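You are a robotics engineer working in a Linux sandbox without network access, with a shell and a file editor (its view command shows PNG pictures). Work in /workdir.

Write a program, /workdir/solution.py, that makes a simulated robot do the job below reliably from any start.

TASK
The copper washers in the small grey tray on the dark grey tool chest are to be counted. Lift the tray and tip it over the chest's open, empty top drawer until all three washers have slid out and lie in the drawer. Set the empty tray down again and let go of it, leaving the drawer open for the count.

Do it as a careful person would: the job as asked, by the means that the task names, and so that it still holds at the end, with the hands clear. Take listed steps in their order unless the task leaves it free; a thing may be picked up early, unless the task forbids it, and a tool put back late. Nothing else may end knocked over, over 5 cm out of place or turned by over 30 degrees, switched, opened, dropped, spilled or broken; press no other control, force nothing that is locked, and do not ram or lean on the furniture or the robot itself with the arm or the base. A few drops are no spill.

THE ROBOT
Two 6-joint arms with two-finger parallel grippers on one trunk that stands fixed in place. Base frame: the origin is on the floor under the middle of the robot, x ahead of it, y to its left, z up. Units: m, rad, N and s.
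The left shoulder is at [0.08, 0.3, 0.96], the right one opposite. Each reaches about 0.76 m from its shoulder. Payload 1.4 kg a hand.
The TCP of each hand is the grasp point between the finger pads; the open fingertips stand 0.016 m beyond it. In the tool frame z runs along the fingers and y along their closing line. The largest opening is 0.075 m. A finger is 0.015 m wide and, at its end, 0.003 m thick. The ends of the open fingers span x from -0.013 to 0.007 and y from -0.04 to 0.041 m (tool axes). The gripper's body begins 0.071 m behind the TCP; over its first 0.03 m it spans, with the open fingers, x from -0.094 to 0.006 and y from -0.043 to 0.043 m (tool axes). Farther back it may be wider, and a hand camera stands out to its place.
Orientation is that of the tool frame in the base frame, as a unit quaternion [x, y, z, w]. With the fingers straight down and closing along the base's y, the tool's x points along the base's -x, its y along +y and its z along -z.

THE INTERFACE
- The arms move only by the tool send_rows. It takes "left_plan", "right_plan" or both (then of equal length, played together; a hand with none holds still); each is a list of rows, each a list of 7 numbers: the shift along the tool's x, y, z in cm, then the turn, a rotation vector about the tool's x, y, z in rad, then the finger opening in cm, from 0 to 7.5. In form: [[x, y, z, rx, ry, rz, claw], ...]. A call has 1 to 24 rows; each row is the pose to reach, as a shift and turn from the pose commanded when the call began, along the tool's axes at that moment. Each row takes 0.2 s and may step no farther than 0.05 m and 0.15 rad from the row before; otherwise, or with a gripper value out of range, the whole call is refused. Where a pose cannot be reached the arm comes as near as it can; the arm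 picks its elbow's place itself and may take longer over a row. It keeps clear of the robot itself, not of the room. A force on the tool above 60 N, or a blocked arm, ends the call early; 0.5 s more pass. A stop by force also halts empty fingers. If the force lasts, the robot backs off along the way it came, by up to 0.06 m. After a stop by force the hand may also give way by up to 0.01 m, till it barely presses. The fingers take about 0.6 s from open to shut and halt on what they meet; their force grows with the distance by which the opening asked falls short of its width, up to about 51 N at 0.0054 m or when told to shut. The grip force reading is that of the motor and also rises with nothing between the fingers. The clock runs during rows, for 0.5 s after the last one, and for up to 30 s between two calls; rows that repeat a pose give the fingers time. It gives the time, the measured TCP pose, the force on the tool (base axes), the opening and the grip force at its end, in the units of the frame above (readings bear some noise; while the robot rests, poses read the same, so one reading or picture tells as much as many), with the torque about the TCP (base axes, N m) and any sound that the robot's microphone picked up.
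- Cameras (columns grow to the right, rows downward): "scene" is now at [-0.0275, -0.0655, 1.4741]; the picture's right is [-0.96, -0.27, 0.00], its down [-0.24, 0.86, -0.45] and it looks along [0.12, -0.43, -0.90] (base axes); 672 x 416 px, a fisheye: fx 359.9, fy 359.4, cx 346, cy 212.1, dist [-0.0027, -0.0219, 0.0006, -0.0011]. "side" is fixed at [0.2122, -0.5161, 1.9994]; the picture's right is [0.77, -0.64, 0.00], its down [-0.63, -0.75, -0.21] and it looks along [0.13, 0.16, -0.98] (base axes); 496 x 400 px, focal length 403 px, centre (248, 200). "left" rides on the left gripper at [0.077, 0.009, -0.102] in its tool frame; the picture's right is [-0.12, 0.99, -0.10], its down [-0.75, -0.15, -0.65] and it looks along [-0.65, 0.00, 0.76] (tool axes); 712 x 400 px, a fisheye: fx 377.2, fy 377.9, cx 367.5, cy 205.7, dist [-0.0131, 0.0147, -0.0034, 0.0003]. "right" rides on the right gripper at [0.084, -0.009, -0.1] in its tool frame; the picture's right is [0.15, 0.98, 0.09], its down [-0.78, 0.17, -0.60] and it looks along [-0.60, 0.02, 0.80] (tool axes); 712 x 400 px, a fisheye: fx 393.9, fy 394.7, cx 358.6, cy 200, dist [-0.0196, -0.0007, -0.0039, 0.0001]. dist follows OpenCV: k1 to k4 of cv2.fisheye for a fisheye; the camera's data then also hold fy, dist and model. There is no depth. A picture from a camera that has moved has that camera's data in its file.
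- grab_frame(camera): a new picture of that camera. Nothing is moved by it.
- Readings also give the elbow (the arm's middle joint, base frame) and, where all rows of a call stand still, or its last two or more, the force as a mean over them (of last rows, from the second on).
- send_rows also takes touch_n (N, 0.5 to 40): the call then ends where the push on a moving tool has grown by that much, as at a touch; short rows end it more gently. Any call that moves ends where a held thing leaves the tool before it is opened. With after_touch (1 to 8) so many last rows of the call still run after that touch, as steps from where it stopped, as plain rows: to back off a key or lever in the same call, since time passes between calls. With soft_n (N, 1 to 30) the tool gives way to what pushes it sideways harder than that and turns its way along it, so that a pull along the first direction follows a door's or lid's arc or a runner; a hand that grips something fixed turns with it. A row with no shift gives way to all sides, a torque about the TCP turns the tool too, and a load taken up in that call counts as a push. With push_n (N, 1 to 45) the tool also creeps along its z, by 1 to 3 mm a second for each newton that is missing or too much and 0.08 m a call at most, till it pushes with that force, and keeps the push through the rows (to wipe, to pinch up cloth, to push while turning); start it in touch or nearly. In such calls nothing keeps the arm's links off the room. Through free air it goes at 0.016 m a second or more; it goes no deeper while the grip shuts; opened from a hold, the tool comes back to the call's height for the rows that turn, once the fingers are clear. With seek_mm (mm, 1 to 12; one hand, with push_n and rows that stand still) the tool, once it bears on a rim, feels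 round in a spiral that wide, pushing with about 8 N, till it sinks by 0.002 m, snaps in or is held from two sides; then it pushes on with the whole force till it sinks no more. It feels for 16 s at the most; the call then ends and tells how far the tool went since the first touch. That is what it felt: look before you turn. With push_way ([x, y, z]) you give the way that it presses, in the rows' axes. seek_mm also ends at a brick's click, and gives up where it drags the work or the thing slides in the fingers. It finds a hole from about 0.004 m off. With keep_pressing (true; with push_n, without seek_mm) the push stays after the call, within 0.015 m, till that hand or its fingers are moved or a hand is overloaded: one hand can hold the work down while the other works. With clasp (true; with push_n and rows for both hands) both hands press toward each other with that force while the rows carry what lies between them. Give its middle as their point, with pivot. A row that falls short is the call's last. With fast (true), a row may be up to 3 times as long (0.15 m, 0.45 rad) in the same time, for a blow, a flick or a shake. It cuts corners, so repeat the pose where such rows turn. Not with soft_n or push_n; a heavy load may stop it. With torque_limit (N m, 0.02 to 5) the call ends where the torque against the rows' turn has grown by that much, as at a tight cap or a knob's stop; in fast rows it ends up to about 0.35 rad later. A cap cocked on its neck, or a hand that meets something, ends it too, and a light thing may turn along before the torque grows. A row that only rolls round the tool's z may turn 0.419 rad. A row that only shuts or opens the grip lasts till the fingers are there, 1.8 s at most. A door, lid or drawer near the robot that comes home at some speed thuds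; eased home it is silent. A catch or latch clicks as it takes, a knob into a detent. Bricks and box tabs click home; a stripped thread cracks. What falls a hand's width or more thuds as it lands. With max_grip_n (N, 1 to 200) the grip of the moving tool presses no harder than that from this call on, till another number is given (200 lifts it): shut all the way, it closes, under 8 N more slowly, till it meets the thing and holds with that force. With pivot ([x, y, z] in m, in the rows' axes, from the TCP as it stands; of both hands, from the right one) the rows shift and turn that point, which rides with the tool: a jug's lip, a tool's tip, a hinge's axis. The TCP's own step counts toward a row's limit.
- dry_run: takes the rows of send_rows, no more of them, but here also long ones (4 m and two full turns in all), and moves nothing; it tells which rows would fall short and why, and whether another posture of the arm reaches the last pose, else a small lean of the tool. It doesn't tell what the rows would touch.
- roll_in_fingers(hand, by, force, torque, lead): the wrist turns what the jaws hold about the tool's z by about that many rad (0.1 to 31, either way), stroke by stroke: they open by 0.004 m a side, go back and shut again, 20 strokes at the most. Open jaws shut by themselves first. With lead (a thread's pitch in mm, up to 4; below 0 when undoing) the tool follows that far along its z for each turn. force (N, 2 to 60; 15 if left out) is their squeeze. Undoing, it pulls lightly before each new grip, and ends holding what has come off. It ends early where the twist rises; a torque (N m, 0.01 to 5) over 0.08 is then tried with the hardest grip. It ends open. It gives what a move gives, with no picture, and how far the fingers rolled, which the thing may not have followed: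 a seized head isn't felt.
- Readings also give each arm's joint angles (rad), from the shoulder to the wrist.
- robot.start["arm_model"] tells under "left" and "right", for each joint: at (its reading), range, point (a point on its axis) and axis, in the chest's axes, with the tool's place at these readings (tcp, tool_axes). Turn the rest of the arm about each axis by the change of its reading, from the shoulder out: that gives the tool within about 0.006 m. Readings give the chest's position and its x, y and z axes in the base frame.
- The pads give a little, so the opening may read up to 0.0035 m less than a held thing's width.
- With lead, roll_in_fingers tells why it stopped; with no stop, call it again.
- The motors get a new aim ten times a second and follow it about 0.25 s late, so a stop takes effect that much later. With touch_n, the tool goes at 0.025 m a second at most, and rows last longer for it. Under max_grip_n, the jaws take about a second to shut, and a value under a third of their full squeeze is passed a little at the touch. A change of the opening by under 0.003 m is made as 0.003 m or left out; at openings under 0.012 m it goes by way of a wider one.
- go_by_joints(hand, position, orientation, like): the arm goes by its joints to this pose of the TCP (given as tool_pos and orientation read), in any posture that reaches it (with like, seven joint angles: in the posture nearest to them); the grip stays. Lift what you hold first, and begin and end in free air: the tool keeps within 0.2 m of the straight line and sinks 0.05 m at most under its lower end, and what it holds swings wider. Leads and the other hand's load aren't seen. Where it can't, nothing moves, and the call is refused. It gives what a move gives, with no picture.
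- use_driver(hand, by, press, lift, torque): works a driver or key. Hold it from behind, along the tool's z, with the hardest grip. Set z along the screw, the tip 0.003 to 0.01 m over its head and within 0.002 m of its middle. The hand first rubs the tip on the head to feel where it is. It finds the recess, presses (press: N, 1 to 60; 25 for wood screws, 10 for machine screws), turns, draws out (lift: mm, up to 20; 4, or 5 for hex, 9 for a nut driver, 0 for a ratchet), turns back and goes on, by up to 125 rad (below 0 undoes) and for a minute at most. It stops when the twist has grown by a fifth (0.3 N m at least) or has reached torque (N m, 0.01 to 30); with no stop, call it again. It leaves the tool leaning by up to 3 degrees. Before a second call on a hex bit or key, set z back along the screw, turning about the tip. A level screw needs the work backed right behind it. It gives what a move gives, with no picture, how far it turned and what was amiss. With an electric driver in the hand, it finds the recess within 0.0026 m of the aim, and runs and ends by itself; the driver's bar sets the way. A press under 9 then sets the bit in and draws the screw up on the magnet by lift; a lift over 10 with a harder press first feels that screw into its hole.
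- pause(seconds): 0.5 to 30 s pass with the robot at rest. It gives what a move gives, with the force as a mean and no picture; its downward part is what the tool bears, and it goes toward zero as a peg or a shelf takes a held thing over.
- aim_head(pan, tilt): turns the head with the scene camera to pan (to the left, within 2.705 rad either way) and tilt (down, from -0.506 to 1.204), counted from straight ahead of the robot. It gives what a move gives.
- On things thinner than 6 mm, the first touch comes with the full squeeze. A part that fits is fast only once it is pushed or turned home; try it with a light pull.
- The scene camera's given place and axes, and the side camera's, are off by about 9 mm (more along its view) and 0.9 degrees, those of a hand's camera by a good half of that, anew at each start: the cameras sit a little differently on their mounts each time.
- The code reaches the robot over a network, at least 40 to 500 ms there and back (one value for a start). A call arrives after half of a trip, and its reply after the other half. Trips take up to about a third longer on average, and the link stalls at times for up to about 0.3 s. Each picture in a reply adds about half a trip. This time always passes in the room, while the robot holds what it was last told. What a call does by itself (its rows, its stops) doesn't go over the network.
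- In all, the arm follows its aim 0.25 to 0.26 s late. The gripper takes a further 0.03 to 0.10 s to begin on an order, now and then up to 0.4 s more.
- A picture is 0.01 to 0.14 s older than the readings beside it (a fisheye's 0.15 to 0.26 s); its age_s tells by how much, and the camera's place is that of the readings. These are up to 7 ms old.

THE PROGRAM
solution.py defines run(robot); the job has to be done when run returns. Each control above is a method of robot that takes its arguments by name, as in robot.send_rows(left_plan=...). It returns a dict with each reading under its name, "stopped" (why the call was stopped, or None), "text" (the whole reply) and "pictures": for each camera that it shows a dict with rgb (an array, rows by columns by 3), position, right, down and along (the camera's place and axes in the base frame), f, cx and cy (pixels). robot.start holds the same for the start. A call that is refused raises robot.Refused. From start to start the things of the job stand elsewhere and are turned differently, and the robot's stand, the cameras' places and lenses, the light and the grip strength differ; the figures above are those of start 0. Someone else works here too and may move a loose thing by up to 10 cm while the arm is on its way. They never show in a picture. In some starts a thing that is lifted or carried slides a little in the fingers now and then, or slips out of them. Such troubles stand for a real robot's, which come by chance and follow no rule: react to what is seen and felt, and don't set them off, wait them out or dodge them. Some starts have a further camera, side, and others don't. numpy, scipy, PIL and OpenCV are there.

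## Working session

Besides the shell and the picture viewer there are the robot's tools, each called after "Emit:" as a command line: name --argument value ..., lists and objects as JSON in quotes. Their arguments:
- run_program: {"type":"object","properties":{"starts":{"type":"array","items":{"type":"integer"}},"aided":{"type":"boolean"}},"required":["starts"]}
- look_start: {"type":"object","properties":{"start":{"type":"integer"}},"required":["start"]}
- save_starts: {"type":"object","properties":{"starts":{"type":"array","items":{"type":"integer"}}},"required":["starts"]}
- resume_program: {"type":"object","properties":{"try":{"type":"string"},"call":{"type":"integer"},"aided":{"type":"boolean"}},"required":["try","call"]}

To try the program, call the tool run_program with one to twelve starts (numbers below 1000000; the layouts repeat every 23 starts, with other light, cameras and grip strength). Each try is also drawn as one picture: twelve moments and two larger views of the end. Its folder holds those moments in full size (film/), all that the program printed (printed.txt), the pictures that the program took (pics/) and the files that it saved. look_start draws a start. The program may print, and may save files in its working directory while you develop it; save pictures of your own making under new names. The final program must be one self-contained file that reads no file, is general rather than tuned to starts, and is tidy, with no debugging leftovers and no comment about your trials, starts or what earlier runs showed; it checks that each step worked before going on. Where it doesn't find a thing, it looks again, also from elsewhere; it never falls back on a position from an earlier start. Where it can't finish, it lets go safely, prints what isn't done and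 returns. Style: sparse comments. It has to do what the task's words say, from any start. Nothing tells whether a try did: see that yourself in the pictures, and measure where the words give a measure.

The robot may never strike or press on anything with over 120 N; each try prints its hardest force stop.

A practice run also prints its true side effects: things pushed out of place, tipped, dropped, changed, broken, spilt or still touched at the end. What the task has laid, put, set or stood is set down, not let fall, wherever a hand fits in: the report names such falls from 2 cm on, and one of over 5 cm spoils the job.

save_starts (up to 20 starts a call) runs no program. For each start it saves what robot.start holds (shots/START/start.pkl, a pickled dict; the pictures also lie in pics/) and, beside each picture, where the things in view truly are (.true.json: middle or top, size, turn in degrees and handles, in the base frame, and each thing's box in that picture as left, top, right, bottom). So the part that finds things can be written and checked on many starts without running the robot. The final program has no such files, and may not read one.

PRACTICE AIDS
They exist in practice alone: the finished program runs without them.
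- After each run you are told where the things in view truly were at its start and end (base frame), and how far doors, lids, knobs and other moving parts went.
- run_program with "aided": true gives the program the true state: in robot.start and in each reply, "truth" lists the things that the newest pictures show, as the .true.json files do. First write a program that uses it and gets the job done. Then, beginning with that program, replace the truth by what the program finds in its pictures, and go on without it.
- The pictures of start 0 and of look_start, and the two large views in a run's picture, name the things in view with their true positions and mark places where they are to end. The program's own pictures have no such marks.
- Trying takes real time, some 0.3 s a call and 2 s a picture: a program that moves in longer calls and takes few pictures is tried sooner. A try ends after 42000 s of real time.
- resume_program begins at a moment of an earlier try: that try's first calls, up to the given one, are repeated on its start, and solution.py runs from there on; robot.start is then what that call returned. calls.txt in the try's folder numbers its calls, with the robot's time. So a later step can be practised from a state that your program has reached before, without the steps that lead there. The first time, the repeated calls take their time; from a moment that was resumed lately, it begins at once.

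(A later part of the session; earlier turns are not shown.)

View /workdir/dev/m.png

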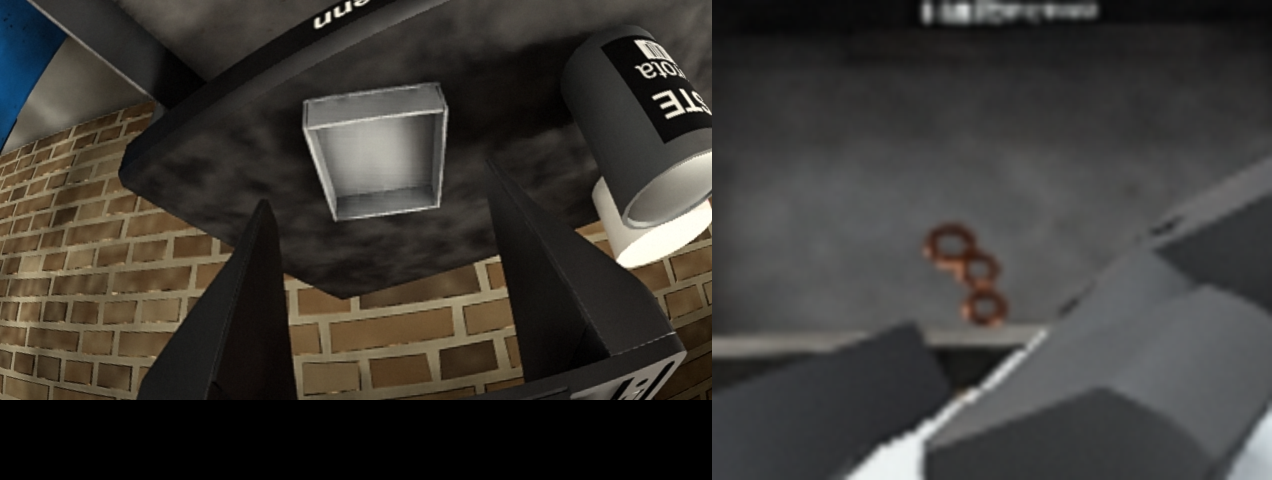

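View /workdir/runs/022_start5006/film.png

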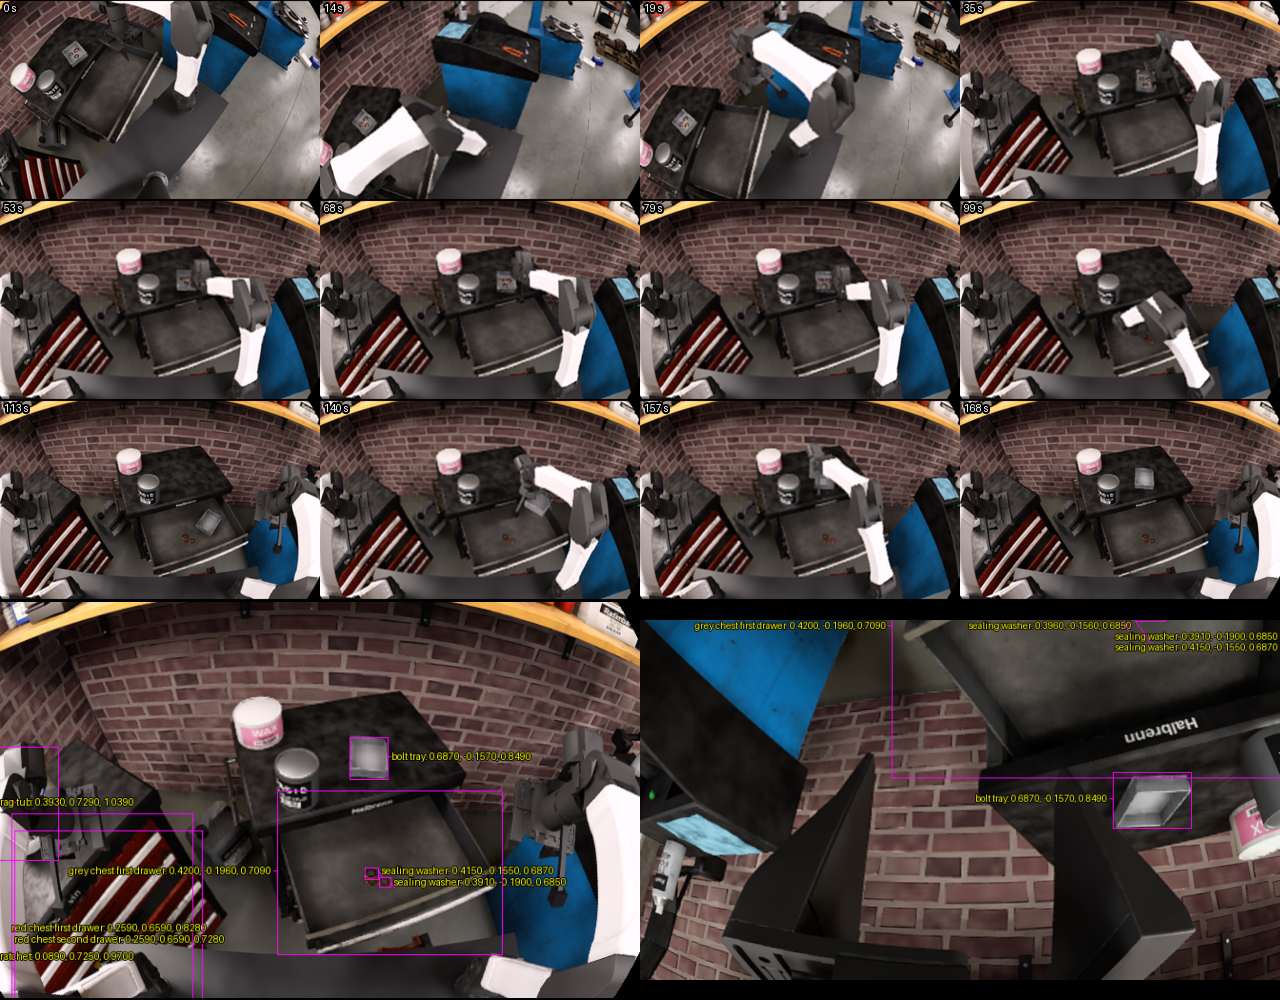

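Emit:
run_program --starts '[5012,5013,5014,5015,5016,5017,5018,5019,5020,5021,5022,5023]'

```text
start 5012: the program ran to its end; ended at 125 s after 76 calls; force stops 0; side effects: none; picture: runs/023_start5012/film.png
truly, at the start (base frame, m): bolt tray middle [0.235, -0.862, 0.858], turned -93.0 degrees; grey chest first drawer inside top [0.191, -0.635, 0.692], turned -161.0 degrees; sealing washer middle [0.236, -0.842, 0.849], turned -93.0 degrees; sealing washer middle [0.251, -0.883, 0.849], turned -93.0 degrees; sealing washer middle [0.213, -0.881, 0.849], turned -93.0 degrees; grey chest first drawer middle [0.178, -0.596, 0.718], slid to 0.2973 (shut 0.0, open 0.312)
truly, at the end (base frame, m): bolt tray middle [0.238, -0.874, 0.858], turned -94.0 degrees; grey chest first drawer inside top [0.191, -0.635, 0.692], turned -161.0 degrees; sealing washer middle [0.188, -0.635, 0.694], turned -24.0 degrees; sealing washer middle [0.182, -0.591, 0.694], turned 27.0 degrees; sealing washer middle [0.206, -0.675, 0.694], turned 132.0 degrees; grey chest first drawer middle [0.178, -0.596, 0.718], slid to 0.2973 (shut 0.0, open 0.312)
truly, parts that move: grey chest first drawer slides from 0 (shut) to 312 (open) mm: 297.3 at the start, 297.3 to 297.3 on the way, 297.3 at the end; grey chest second drawer slides from 0 (shut) to 312 (open) mm: 38.7 at the start, 38.7 to 38.7 on the way, 38.7 at the end; grey chest third drawer slides from 0 (shut) to 312 (open) mm: 0 at the start, 0 to 0 on the way, 0 at the end
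The tray stands empty on the chest; 3 of 3 washers are in sight in the drawer.

start 5013: the program ran to its end; ended at 95 s after 68 calls; force stops 0; side effects: none; picture: runs/023_start5013/film.png
truly, at the start (base frame, m): bolt tray middle [0.695, -0.041, 0.855], turned 7.0 degrees; grey chest first drawer inside top [0.525, -0.042, 0.689], turned -61.0 degrees; sealing washer middle [0.675, -0.043, 0.845], turned 7.0 degrees; sealing washer middle [0.713, -0.021, 0.845], turned 7.0 degrees; sealing washer middle [0.717, -0.059, 0.845], turned 7.0 degrees; paste tin middle [0.561, 0.178, 0.9], turned -5.0 degrees; grey chest first drawer middle [0.489, -0.062, 0.715], slid to 0.2367 (shut 0.0, open 0.312); wax tub middle [0.745, 0.296, 0.885], turned -54.0 degrees
truly, at the end (base frame, m): bolt tray middle [0.707, -0.034, 0.855], turned 7.0 degrees; grey chest first drawer inside top [0.525, -0.042, 0.689], turned -61.0 degrees; sealing washer middle [0.447, -0.036, 0.693], turned -172.0 degrees; sealing washer middle [0.426, -0.058, 0.69], turned -13.0 degrees; sealing washer middle [0.466, -0.043, 0.69], turned -112.0 degrees; paste tin middle [0.561, 0.178, 0.9], turned -5.0 degrees; rag tub middle [0.235, 0.819, 1.045], turned -18.0 degrees; red chest first drawer middle [0.118, 0.722, 0.834], slid to 0.0 (shut 0.0, open 0.328)
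truly, parts that move: grey chest first drawer slides from 0 (shut) to 312 (open) mm: 236.7 at the start, 236.7 to 236.7 on the way, 236.7 at the end; red chest first drawer slides from 0 (shut) to 328 (open) mm: 0 at the start, 0 to 0 on the way, 0 at the end; grey chest second drawer slides from 0 (shut) to 312 (open) mm: 45.4 at the start, 45.4 to 45.4 on the way, 45.4 at the end; grey chest third drawer slides from 0 (shut) to 312 (open) mm: 0 at the start, 0 to 0 on the way, 0 at the end
The tray stands empty on the chest; 3 of 3 washers are in sight in the drawer.

start 5014: the program ran to its end; ended at 121 s after 73 calls; force stops 0; side effects: none; picture: runs/023_start5014/film.png
truly, at the start (base frame, m): bolt tray middle [0.303, -0.782, 0.858], turned -90.0 degrees; grey chest first drawer inside top [0.324, -0.59, 0.692], turned -158.0 degrees; sealing washer middle [0.303, -0.762, 0.849], turned -90.0 degrees; sealing washer middle [0.321, -0.802, 0.849], turned -90.0 degrees; sealing washer middle [0.283, -0.802, 0.849], turned -90.0 degrees; grey chest first drawer middle [0.309, -0.552, 0.718], slid to 0.262 (shut 0.0, open 0.312)
truly, at the end (base frame, m): bolt tray middle [0.308, -0.799, 0.858], turned -89.0 degrees; grey chest first drawer inside top [0.324, -0.59, 0.692], turned -158.0 degrees; sealing washer middle [0.331, -0.529, 0.694], turned -98.0 degrees; sealing washer middle [0.306, -0.557, 0.694], turned -74.0 degrees; sealing washer middle [0.34, -0.569, 0.694], turned -72.0 degrees; grey chest first drawer middle [0.309, -0.552, 0.718], slid to 0.262 (shut 0.0, open 0.312)
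truly, parts that move: grey chest first drawer slides from 0 (shut) to 312 (open) mm: 262 at the start, 262 to 262 on the way, 262 at the end; grey chest second drawer slides from 0 (shut) to 312 (open) mm: 47.2 at the start, 47.2 to 47.2 on the way, 47.2 at the end; grey chest third drawer slides from 0 (shut) to 312 (open) mm: 37.7 at the start, 37.7 to 37.7 on the way, 37.7 at the end; grey chest fourth drawer slides from 0 (shut) to 312 (open) mm: 0 at the start, 0 to 0 on the way, 0 at the end
The tray stands empty on the chest; 3 of 3 washers are in sight in the drawer.

start 5015: the program ran to its end; ended at 107 s after 73 calls; force stops 0; side effects: none; picture: runs/023_start5015/film.png
truly, at the start (base frame, m): bolt tray middle [0.411, 0.751, 0.861], turned 45.0 degrees; grey chest first drawer inside top [0.271, 0.607, 0.695], turned -23.0 degrees; sealing washer middle [0.397, 0.737, 0.852], turned 45.0 degrees; sealing washer middle [0.413, 0.778, 0.852], turned 45.0 degrees; sealing washer middle [0.44, 0.751, 0.852], turned 45.0 degrees; grey chest first drawer middle [0.255, 0.569, 0.721], slid to 0.2718 (shut 0.0, open 0.312); paste tin middle [0.26, 0.86, 0.906], turned -76.0 degrees; balance weight middle [0.65, -0.266, 0.792], turned -33.0 degrees; balancer main switch middle [0.599, -0.344, 0.646], turned to 0.0 degrees (shut 0.0, open 90.0); grey chest second drawer middle [0.363, 0.819, 0.621], slid to 0.0 (shut 0.0, open 0.312); balance weight middle [0.751, -0.332, 0.792], turned -33.0 degrees; pliers middle [0.81, -0.203, 0.791], turned 37.0 degrees; wax tub middle [0.285, 1.046, 0.891], turned 16.0 degrees; grey chest third drawer middle [0.363, 0.819, 0.521], slid to 0.0 (shut 0.0, open 0.312)
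truly, at the end (base frame, m): bolt tray middle [0.42, 0.762, 0.861], turned 45.0 degrees; grey chest first drawer inside top [0.271, 0.607, 0.695], turned -23.0 degrees; sealing washer middle [0.222, 0.58, 0.697], turned -44.0 degrees; sealing washer middle [0.221, 0.566, 0.699], turned 6.0 degrees; sealing washer middle [0.185, 0.609, 0.697], turned 159.0 degrees; grey chest first drawer middle [0.255, 0.569, 0.721], slid to 0.2718 (shut 0.0, open 0.312)
truly, parts that move: grey chest first drawer slides from 0 (shut) to 312 (open) mm: 271.8 at the start, 271.8 to 271.8 on the way, 271.8 at the end; balancer main switch turns from 0 (shut) to 90 (open) degrees: 0 at the start, 0 to 0 on the way, 0 at the end; grey chest second drawer slides from 0 (shut) to 312 (open) mm: 0 at the start, 0 to 0 on the way, 0 at the end; grey chest third drawer slides from 0 (shut) to 312 (open) mm: 0 at the start, 0 to 0 on the way, 0 at the end
The tray stands empty on the chest; 3 of 3 washers are in sight in the drawer.

start 5016: the program ran to its end; ended at 99 s after 71 calls; force stops 0; side effects: none; picture: runs/023_start5016/film.png
truly, at the start (base frame, m): bolt tray middle [0.681, -0.136, 0.853], turned -5.0 degrees; grey chest first drawer inside top [0.508, -0.113, 0.687], turned -73.0 degrees; sealing washer middle [0.661, -0.134, 0.844], turned -5.0 degrees; sealing washer middle [0.702, -0.119, 0.844], turned -5.0 degrees; sealing washer middle [0.699, -0.157, 0.844], turned -5.0 degrees; grey chest first drawer middle [0.469, -0.125, 0.713], slid to 0.2431 (shut 0.0, open 0.312); paste tin middle [0.614, 0.01, 0.898], turned -50.0 degrees; wax tub middle [0.755, 0.134, 0.883], turned 137.0 degrees; red chest first drawer middle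 [0.267, 0.72, 0.832], slid to 0.0 (shut 0.0, open 0.328)
truly, at the end (base frame, m): bolt tray middle [0.679, -0.152, 0.853], turned -9.0 degrees; grey chest first drawer inside top [0.508, -0.113, 0.687], turned -73.0 degrees; sealing washer middle [0.414, -0.08, 0.689], turned 44.0 degrees; sealing washer middle [0.429, -0.089, 0.691], turned -67.0 degrees; sealing washer middle [0.472, -0.105, 0.689], turned 27.0 degrees; red chest first drawer middle [0.267, 0.72, 0.832], slid to 0.0 (shut 0.0, open 0.328); rag tub middle [0.401, 0.791, 1.043], turned -30.0 degrees; ratchet middle [0.097, 0.784, 0.974], turned -22.0 degrees
truly, parts that move: grey chest first drawer slides from 0 (shut) to 312 (open) mm: 243.1 at the start, 243.1 to 243.1 on the way, 243.1 at the end; red chest first drawer slides from 0 (shut) to 328 (open) mm: 0 at the start, 0 to 0 on the way, 0 at the end; grey chest second drawer slides from 0 (shut) to 312 (open) mm: 0 at the start, 0 to 0 on the way, 0 at the end; grey chest third drawer slides from 0 (shut) to 312 (open) mm: 0 at the start, 0 to 0 on the way, 0 at the end; grey chest fourth drawer slides from 0 (shut) to 312 (open) mm: 39.2 at the start, 39.2 to 39.2 on the way, 39.2 at the end
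The tray stands empty on the chest; 3 of 3 washers are in sight in the drawer.

start 5017: the program ran to its end; ended at 94 s after 65 calls; force stops 0; side effects: none; picture: runs/023_start5017/film.png
truly, at the start (base frame, m): bolt tray middle [0.641, -0.03, 0.853], turned -1.0 degrees; grey chest first drawer inside top [0.419, -0.065, 0.687], turned -69.0 degrees; sealing washer middle [0.621, -0.029, 0.843], turned -1.0 degrees; sealing washer middle [0.662, -0.012, 0.843], turned -1.0 degrees; sealing washer middle [0.661, -0.05, 0.843], turned -1.0 degrees; grey chest first drawer middle [0.381, -0.079, 0.712], slid to 0.2934 (shut 0.0, open 0.312); paste tin middle [0.593, 0.123, 0.898], turned -44.0 degrees; wax tub middle [0.708, 0.265, 0.883], turned -65.0 degrees
truly, at the end (base frame, m): bolt tray middle [0.651, -0.025, 0.853], turned -3.0 degrees; grey chest first drawer inside top [0.419, -0.065, 0.687], turned -69.0 degrees; sealing washer middle [0.346, -0.036, 0.688], turned 13.0 degrees; sealing washer middle [0.384, -0.076, 0.688], turned 89.0 degrees; sealing washer middle [0.411, -0.043, 0.688], turned 117.0 degrees; paste tin middle [0.593, 0.123, 0.898], turned -44.0 degrees
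truly, parts that move: grey chest first drawer slides from 0 (shut) to 312 (open) mm: 293.4 at the start, 293.4 to 293.4 on the way, 293.4 at the end; grey chest second drawer slides from 0 (shut) to 312 (open) mm: 0 at the start, 0 to 0 on the way, 0 at the end; grey chest third drawer slides from 0 (shut) to 312 (open) mm: 0 at the start, 0 to 0 on the way, 0 at the end
The tray stands empty on the chest; 3 of 3 washers are in sight in the drawer.

start 5018: the program ran to its end; ended at 132 s after 78 calls; force stops 0; side effects: none; picture: runs/023_start5018/film.png
truly, at the start (base frame, m): bolt tray middle [0.675, -0.04, 0.854], turned 3.0 degrees; grey chest first drawer inside top [0.514, -0.066, 0.688], turned -65.0 degrees; sealing washer middle [0.655, -0.041, 0.844], turned 3.0 degrees; sealing washer middle [0.694, -0.02, 0.844], turned 3.0 degrees; sealing washer middle [0.696, -0.058, 0.844], turned 3.0 degrees; paste tin middle [0.6, 0.209, 0.899], turned -43.0 degrees; grey chest first drawer middle [0.477, -0.083, 0.713], slid to 0.2298 (shut 0.0, open 0.312); wax tub middle [0.817, 0.245, 0.884], turned -64.0 degrees
truly, at the end (base frame, m): bolt tray middle [0.684, -0.03, 0.854], turned 1.0 degrees; grey chest first drawer inside top [0.514, -0.066, 0.688], turned -65.0 degrees; sealing washer middle [0.419, -0.06, 0.689], turned -36.0 degrees; sealing washer middle [0.426, -0.086, 0.691], turned -64.0 degrees; sealing washer middle [0.432, -0.038, 0.691], turned 112.0 degrees; rag tub middle [0.263, 0.807, 1.044], turned -22.0 degrees; red chest first drawer middle [0.141, 0.716, 0.832], slid to 0.0 (shut 0.0, open 0.328); paste tin middle [0.6, 0.209, 0.899], turned -43.0 degrees
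truly, parts that move: grey chest first drawer slides from 0 (shut) to 312 (open) mm: 229.8 at the start, 229.8 to 229.8 on the way, 229.8 at the end; red chest first drawer slides from 0 (shut) to 328 (open) mm: 0 at the start, 0 to 0 on the way, 0 at the end; grey chest second drawer slides from 0 (shut) to 312 (open) mm: 51.2 at the start, 51.2 to 51.2 on the way, 51.2 at the end; grey chest third drawer slides from 0 (shut) to 312 (open) mm: 0 at the start, 0 to 0 on the way, 0 at the end
The tray stands empty on the chest; 3 of 3 washers are in sight in the drawer.

start 5019: the program ran to its end; ended at 94 s after 66 calls; force stops 0; side effects: none; picture: runs/023_start5019/film.png
truly, at the start (base frame, m): bolt tray middle [0.705, -0.095, 0.846], turned 6.0 degrees; grey chest first drawer inside top [0.547, -0.051, 0.68], turned -62.0 degrees; sealing washer middle [0.686, -0.097, 0.837], turned 6.0 degrees; sealing washer middle [0.723, -0.075, 0.837], turned 6.0 degrees; sealing washer middle [0.727, -0.112, 0.837], turned 6.0 degrees; paste tin middle [0.624, 0.118, 0.891], turned -82.0 degrees; grey chest first drawer middle [0.511, -0.07, 0.706], slid to 0.22 (shut 0.0, open 0.312)
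truly, at the end (base frame, m): bolt tray middle [0.706, -0.091, 0.846], turned 2.0 degrees; grey chest first drawer inside top [0.547, -0.051, 0.68], turned -62.0 degrees; sealing washer middle [0.495, -0.135, 0.682], turned -38.0 degrees; sealing washer middle [0.441, -0.132, 0.682], turned -135.0 degrees; sealing washer middle [0.488, -0.08, 0.682], turned 127.0 degrees; rag tub middle [0.251, 0.805, 1.036], turned -19.0 degrees; red chest first drawer middle [0.133, 0.71, 0.825], slid to 0.0 (shut 0.0, open 0.328)
truly, parts that move: grey chest first drawer slides from 0 (shut) to 312 (open) mm: 220 at the start, 220 to 220 on the way, 220 at the end; red chest first drawer slides from 0 (shut) to 328 (open) mm: 0 at the start, 0 to 0 on the way, 0 at the end; grey chest second drawer slides from 0 (shut) to 312 (open) mm: 0 at the start, 0 to 0 on the way, 0 at the end; grey chest third drawer slides from 0 (shut) to 312 (open) mm: 0 at the start, 0 to 0 on the way, 0 at the end
The tray stands empty on the chest; 3 of 3 washers are in sight in the drawer.

start 5020: the program ran to its end; ended at 120 s after 84 calls; force stops 0; side effects: none; picture: runs/023_start5020/film.png
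truly, at the start (base frame, m): bolt tray middle [0.299, -0.844, 0.862], turned -97.0 degrees; grey chest first drawer inside top [0.267, -0.605, 0.696], turned -165.0 degrees; sealing washer middle [0.301, -0.825, 0.853], turned -97.0 degrees; sealing washer middle [0.314, -0.866, 0.853], turned -97.0 degrees; sealing washer middle [0.277, -0.862, 0.853], turned -97.0 degrees; grey chest first drawer middle [0.256, -0.565, 0.722], slid to 0.308 (shut 0.0, open 0.312)
truly, at the end (base frame, m): bolt tray middle [0.302, -0.847, 0.862], turned -98.0 degrees; grey chest first drawer inside top [0.267, -0.605, 0.696], turned -165.0 degrees; sealing washer middle [0.274, -0.571, 0.698], turned 173.0 degrees; sealing washer middle [0.232, -0.587, 0.698], turned -175.0 degrees; sealing washer middle [0.275, -0.605, 0.698], turned 7.0 degrees; grey chest first drawer middle [0.256, -0.565, 0.722], slid to 0.308 (shut 0.0, open 0.312)
truly, parts that move: grey chest first drawer slides from 0 (shut) to 312 (open) mm: 308 at the start, 308 to 308 on the way, 308 at the end; grey chest second drawer slides from 0 (shut) to 312 (open) mm: 0 at the start, 0 to 0 on the way, 0 at the end; grey chest third drawer slides from 0 (shut) to 312 (open) mm: 0 at the start, 0 to 0 on the way, 0 at the end
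The tray stands empty on the chest; 2 of 3 washers are in sight in the drawer.

start 5021: the program ran to its end; ended at 145 s after 103 calls; force stops 0; side effects: none; picture: runs/023_start5021/film.png
truly, at the start (base frame, m): bolt tray middle [0.264, 0.798, 0.861], turned 41.0 degrees; grey chest first drawer inside top [0.092, 0.69, 0.695], turned -27.0 degrees; sealing washer middle [0.249, 0.785, 0.852], turned 41.0 degrees; sealing washer middle [0.267, 0.825, 0.852], turned 41.0 degrees; sealing washer middle [0.292, 0.797, 0.852], turned 41.0 degrees; balance weight middle [0.421, -0.203, 0.792], turned -37.0 degrees; balance weight middle [0.517, -0.275, 0.792], turned -37.0 degrees; balance weight middle [0.613, -0.347, 0.792], turned -37.0 degrees; balancer main switch middle [0.365, -0.278, 0.646], turned to 0.0 degrees (shut 0.0, open 90.0); pliers middle [0.583, -0.15, 0.791], turned 33.0 degrees; shop rag middle [0.772, 0.198, 0.927], its own corners [[0.627, 0.194, 0.927], [0.797, 0.059, 0.927], [0.91, 0.2, 0.927], [0.74, 0.334, 0.927]], 100% lying open
truly, at the end (base frame, m): bolt tray middle [0.265, 0.812, 0.861], turned 39.0 degrees; grey chest first drawer inside top [0.092, 0.69, 0.695], turned -27.0 degrees; sealing washer middle [0.114, 0.636, 0.697], turned -174.0 degrees; sealing washer middle [0.099, 0.64, 0.699], turned -172.0 degrees; sealing washer middle [0.099, 0.606, 0.697], turned -176.0 degrees; balance weight middle [0.421, -0.203, 0.792], turned -37.0 degrees; balance weight middle [0.517, -0.275, 0.792], turned -37.0 degrees; balancer main switch middle [0.365, -0.278, 0.646], turned to 0.0 degrees (shut 0.0, open 90.0); balance weight middle [0.613, -0.347, 0.792], turned -37.0 degrees
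truly, parts that move: balancer main switch turns from 0 (shut) to 90 (open) degrees: 0 at the start, 0 to 0 on the way, 0 at the end; grey chest first drawer slides from 0 (shut) to 312 (open) mm: 271.4 at the start, 271.4 to 271.4 on the way, 271.4 at the end; grey chest second drawer slides from 0 (shut) to 312 (open) mm: 0 at the start, 0 to 0 on the way, 0 at the end
Trying again: the tray slipped out of the fingers.
The tray stands empty on the chest; 3 of 3 washers are in sight in the drawer.

start 5022: the program ran to its end; ended at 145 s after 75 calls; force stops 0; side effects: none; picture: runs/023_start5022/film.png
truly, at the start (base frame, m): bolt tray middle [0.346, 0.708, 0.859], turned 89.0 degrees; grey chest first drawer inside top [0.355, 0.493, 0.693], turned 21.0 degrees; sealing washer middle [0.345, 0.688, 0.849], turned 89.0 degrees; sealing washer middle [0.328, 0.728, 0.849], turned 89.0 degrees; sealing washer middle [0.366, 0.728, 0.849], turned 89.0 degrees; paste tin middle [0.092, 0.602, 0.904], turned 9.0 degrees; wax tub middle [0.068, 0.855, 0.889], turned 44.0 degrees; grey chest first drawer middle [0.37, 0.455, 0.718], slid to 0.2863 (shut 0.0, open 0.312)
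truly, at the end (base frame, m): bolt tray middle [0.351, 0.714, 0.859], turned 89.0 degrees; grey chest first drawer inside top [0.355, 0.493, 0.693], turned 21.0 degrees; sealing washer middle [0.324, 0.408, 0.694], turned -125.0 degrees; sealing washer middle [0.379, 0.486, 0.694], turned -148.0 degrees; sealing washer middle [0.281, 0.43, 0.694], turned -87.0 degrees; paste tin middle [0.092, 0.602, 0.904], turned 9.0 degrees; grey chest first drawer middle [0.37, 0.455, 0.718], slid to 0.2863 (shut 0.0, open 0.312)
truly, parts that move: grey chest first drawer slides from 0 (shut) to 312 (open) mm: 286.3 at the start, 286.3 to 286.3 on the way, 286.3 at the end; grey chest third drawer slides from 0 (shut) to 312 (open) mm: 0 at the start, 0 to 0 on the way, 0 at the end
The tray stands empty on the chest; 3 of 3 washers are in sight in the drawer.

start 5023: the program ran to its end; ended at 111 s after 75 calls; force stops 0; side effects: none; picture: runs/023_start5023/film.png
truly, at the start (base frame, m): bolt tray middle [0.426, 0.72, 0.862], turned 47.0 degrees; grey chest first drawer inside top [0.313, 0.597, 0.696], turned -21.0 degrees; sealing washer middle [0.413, 0.705, 0.852], turned 47.0 degrees; sealing washer middle [0.427, 0.747, 0.852], turned 47.0 degrees; sealing washer middle [0.455, 0.721, 0.852], turned 47.0 degrees; grey chest first drawer middle [0.298, 0.558, 0.721], slid to 0.236 (shut 0.0, open 0.312); paste tin middle [0.246, 0.821, 0.907], turned -64.0 degrees; balance weight middle [0.712, -0.294, 0.793], turned -31.0 degrees; grey chest second drawer middle [0.383, 0.778, 0.621], slid to 0.0 (shut 0.0, open 0.312); balancer main switch middle [0.664, -0.374, 0.647], turned to 0.0 degrees (shut 0.0, open 90.0); wax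 tub middle [0.279, 1.034, 0.892], turned 113.0 degrees; grey chest third drawer middle [0.383, 0.778, 0.521], slid to 0.0 (shut 0.0, open 0.312)
truly, at the end (base frame, m): bolt tray middle [0.442, 0.736, 0.862], turned 46.0 degrees; grey chest first drawer inside top [0.313, 0.597, 0.696], turned -21.0 degrees; sealing washer middle [0.247, 0.563, 0.697], turned -19.0 degrees; sealing washer middle [0.22, 0.521, 0.697], turned 30.0 degrees; sealing washer middle [0.226, 0.597, 0.697], turned -2.0 degrees; grey chest first drawer middle [0.298, 0.558, 0.721], slid to 0.236 (shut 0.0, open 0.312)
truly, parts that move: grey chest first drawer slides from 0 (shut) to 312 (open) mm: 236 at the start, 236 to 236 on the way, 236 at the end; grey chest second drawer slides from 0 (shut) to 312 (open) mm: 0 at the start, 0 to 0 on the way, 0 at the end; balancer main switch turns from 0 (shut) to 90 (open) degrees: 0 at the start, 0 to 0 on the way, 0 at the end; grey chest third drawer slides from 0 (shut) to 312 (open) mm: 0 at the start, 0 to 0 on the way, 0 at the end
The tray stands empty on the chest; 3 of 3 washers are in sight in the drawer.
```

View /workdir/runs/023_start5021/film.png

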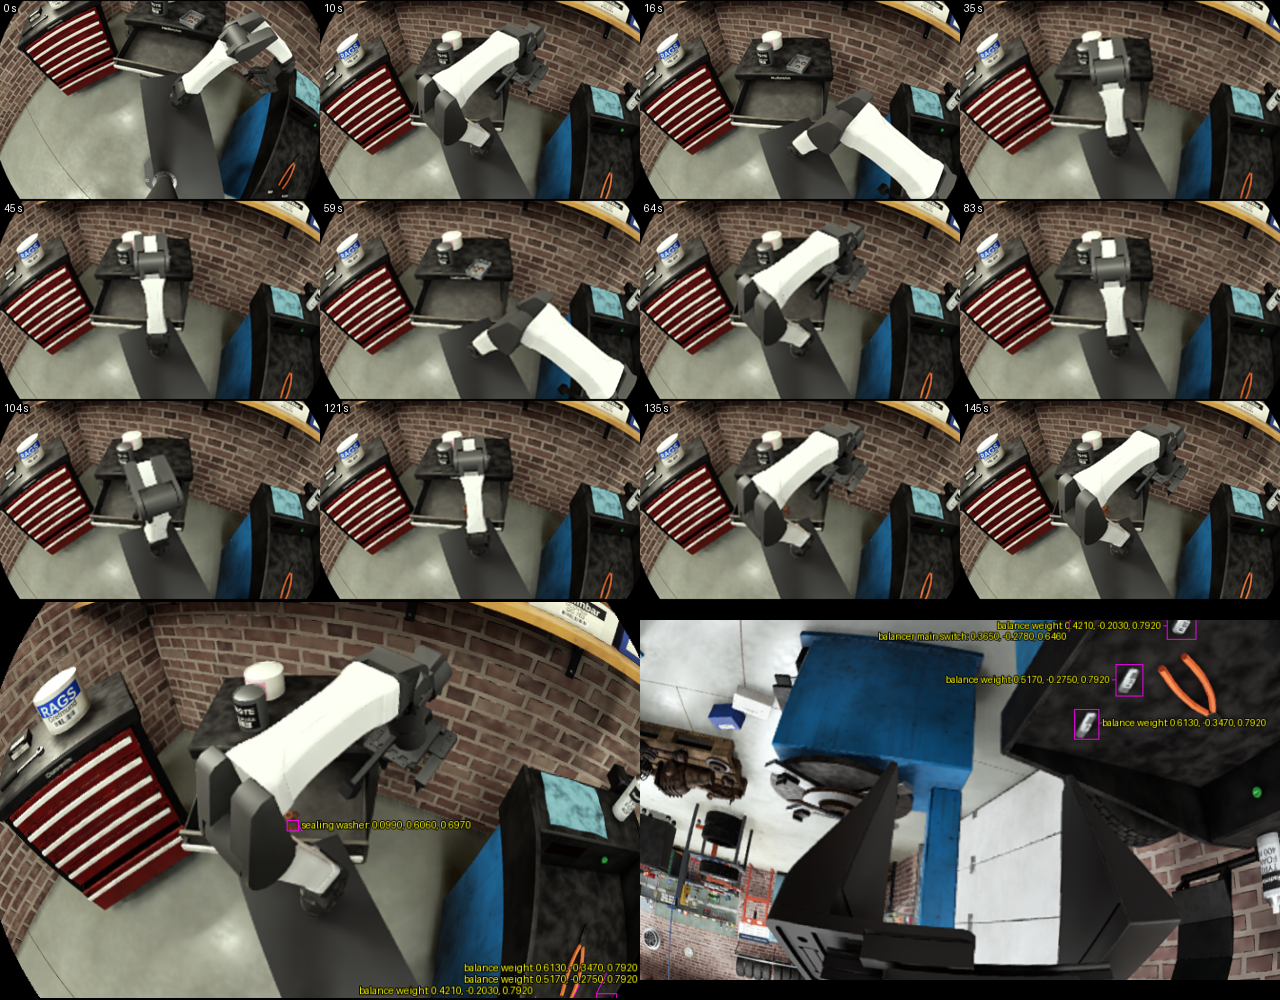

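View /workdir/runs/023_start5020/film.png

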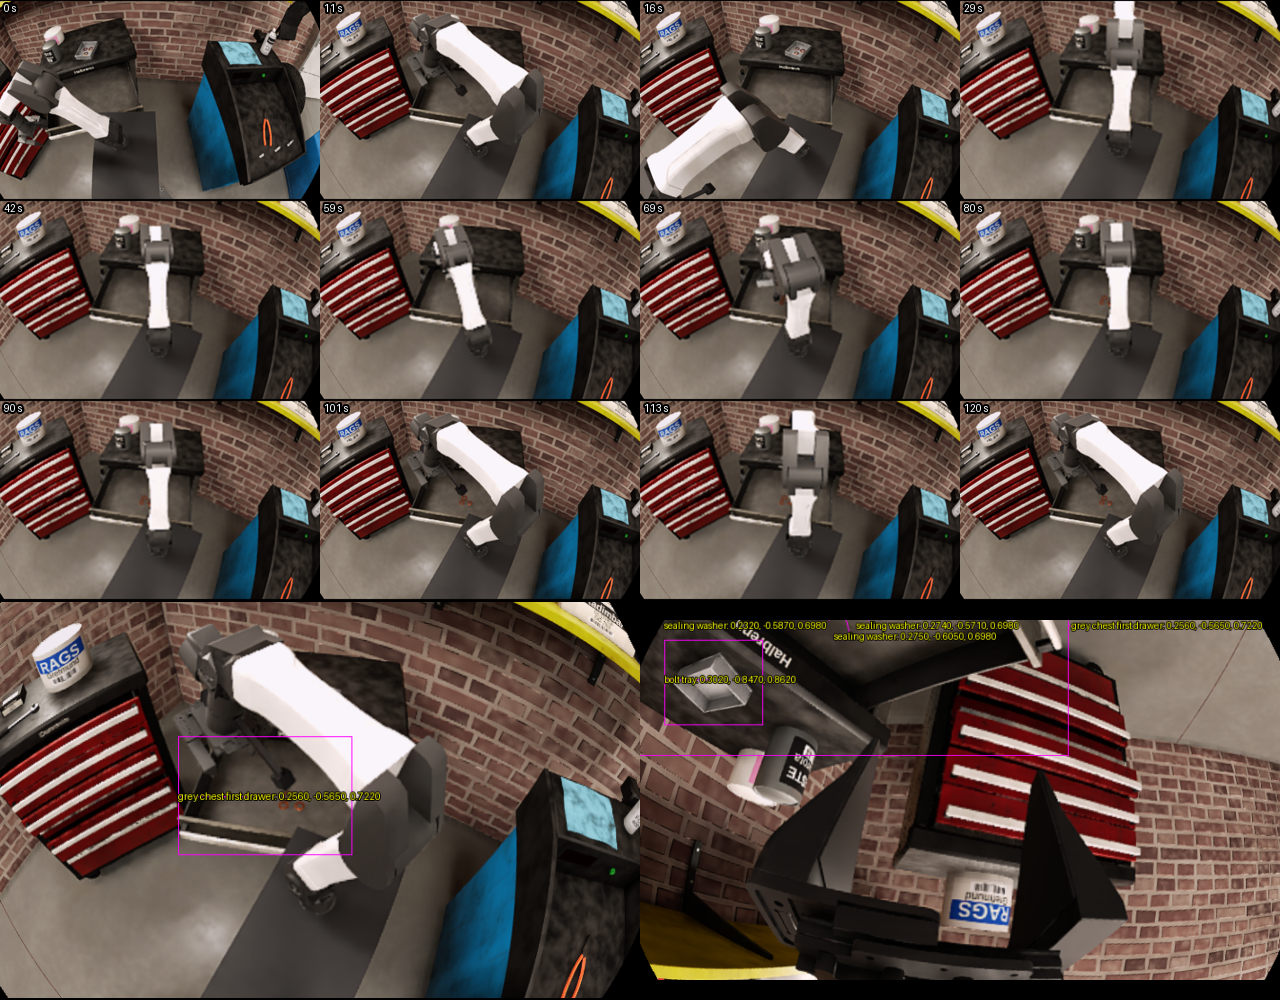

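```bash
cd /workdir; cmp solution.py runs/023_start5023/solution.py && cmp solution.py runs/022_start5000/solution.py && echo same; grep -h . runs/02[23]_start*/printed.txt | sort | uniq -c; grep -nE "open\(|truth|pickle|imwrite|\.save\(|DBG|note\(" solution.py; grep -nE "^(import|from) " solution.py; cat runs/023_start5021/calls.txt | tr '\n' ';' | cut -c1-2600
```

```text
same
      5 The tray stands empty on the chest; 2 of 3 washers are in sight in the drawer.
     19 The tray stands empty on the chest; 3 of 3 washers are in sight in the drawer.
      3 Trying again: the tray slipped out of the fingers.
2:from itertools import product
3:from types import SimpleNamespace
5:import cv2
6:import numpy as np
7:from scipy.spatial.distance import cdist
8:from scipy.spatial.transform import Rotation
1 0.1 s grab_frame;2 0.2 s grab_frame;3 1.8 s send_rows;4 3.3 s send_rows;5 5.1 s send_rows;6 5.8 s go_by_joints;7 7.4 s send_rows;8 8.1 s go_by_joints;9 9.4 s aim_head;10 10.4 s pause;11 10.4 s grab_frame;12 14.9 s send_rows;13 15.6 s go_by_joints;14 15.7 s grab_frame;15 20.1 s send_rows;16 20.9 s go_by_joints;17 28.8 s send_rows;18 29.6 s send_rows;19 29.6 s grab_frame;20 33.1 s send_rows;21 34.7 s send_rows;22 35.4 s send_rows;23 35.5 s grab_frame;24 37.8 s send_rows;25 38.5 s send_rows;26 39.7 s send_rows;27 40.5 s send_rows;28 41.2 s send_rows;29 41.2 s grab_frame;30 42.8 s send_rows;31 44.1 s send_rows;32 45.3 s send_rows;33 46.0 s send_rows;34 46.1 s grab_frame;35 48.3 s send_rows;36 50.8 s send_rows;37 51.5 s go_by_joints;38 52.6 s aim_head;39 53.6 s pause;40 53.6 s grab_frame;41 58.1 s send_rows;42 58.8 s go_by_joints;43 58.9 s grab_frame;44 63.3 s send_rows;45 64.0 s go_by_joints;46 67.1 s send_rows;47 67.8 s send_rows;48 67.9 s grab_frame;49 71.5 s send_rows;50 73.1 s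 send_rows;51 73.8 s send_rows;52 73.9 s grab_frame;53 76.3 s send_rows;54 77.5 s send_rows;55 78.2 s send_rows;56 79.0 s send_rows;57 79.0 s grab_frame;58 80.6 s send_rows;59 81.9 s send_rows;60 83.1 s send_rows;61 83.8 s send_rows;62 83.9 s grab_frame;63 85.8 s send_rows;64 86.6 s send_rows;65 86.6 s grab_frame;66 93.9 s send_rows;67 94.9 s send_rows;68 95.8 s send_rows;69 96.8 s send_rows;70 97.8 s send_rows;71 98.8 s send_rows;72 104.1 s send_rows;73 105.7 s send_rows;74 108.3 s send_rows;75 108.3 s grab_frame;76 109.2 s send_rows;77 109.3 s grab_frame;78 112.2 s send_rows;79 114.2 s send_rows;80 114.9 s send_rows;81 115.0 s grab_frame;82 116.4 s send_rows;83 117.5 s send_rows;84 118.3 s send_rows;85 119.0 s send_rows;86 120.2 s send_rows;87 121.3 s send_rows;88 122.1 s send_rows;89 123.4 s send_rows;90 125.2 s send_rows;91 127.2 s send_rows;92 127.9 s send_rows;93 128.0 s grab_frame;94 132.1 s send_rows;95 132.8 s go_by_joints;96 133.9 s aim_head;97 134.9 s pause;98 135.0 s grab_frame;99 139.4 s send_rows;100 140.1 s go_by_joints;101 140.2 s grab_frame;102 144.6 s send_rows;103 145.4 s go_by_joints;
```

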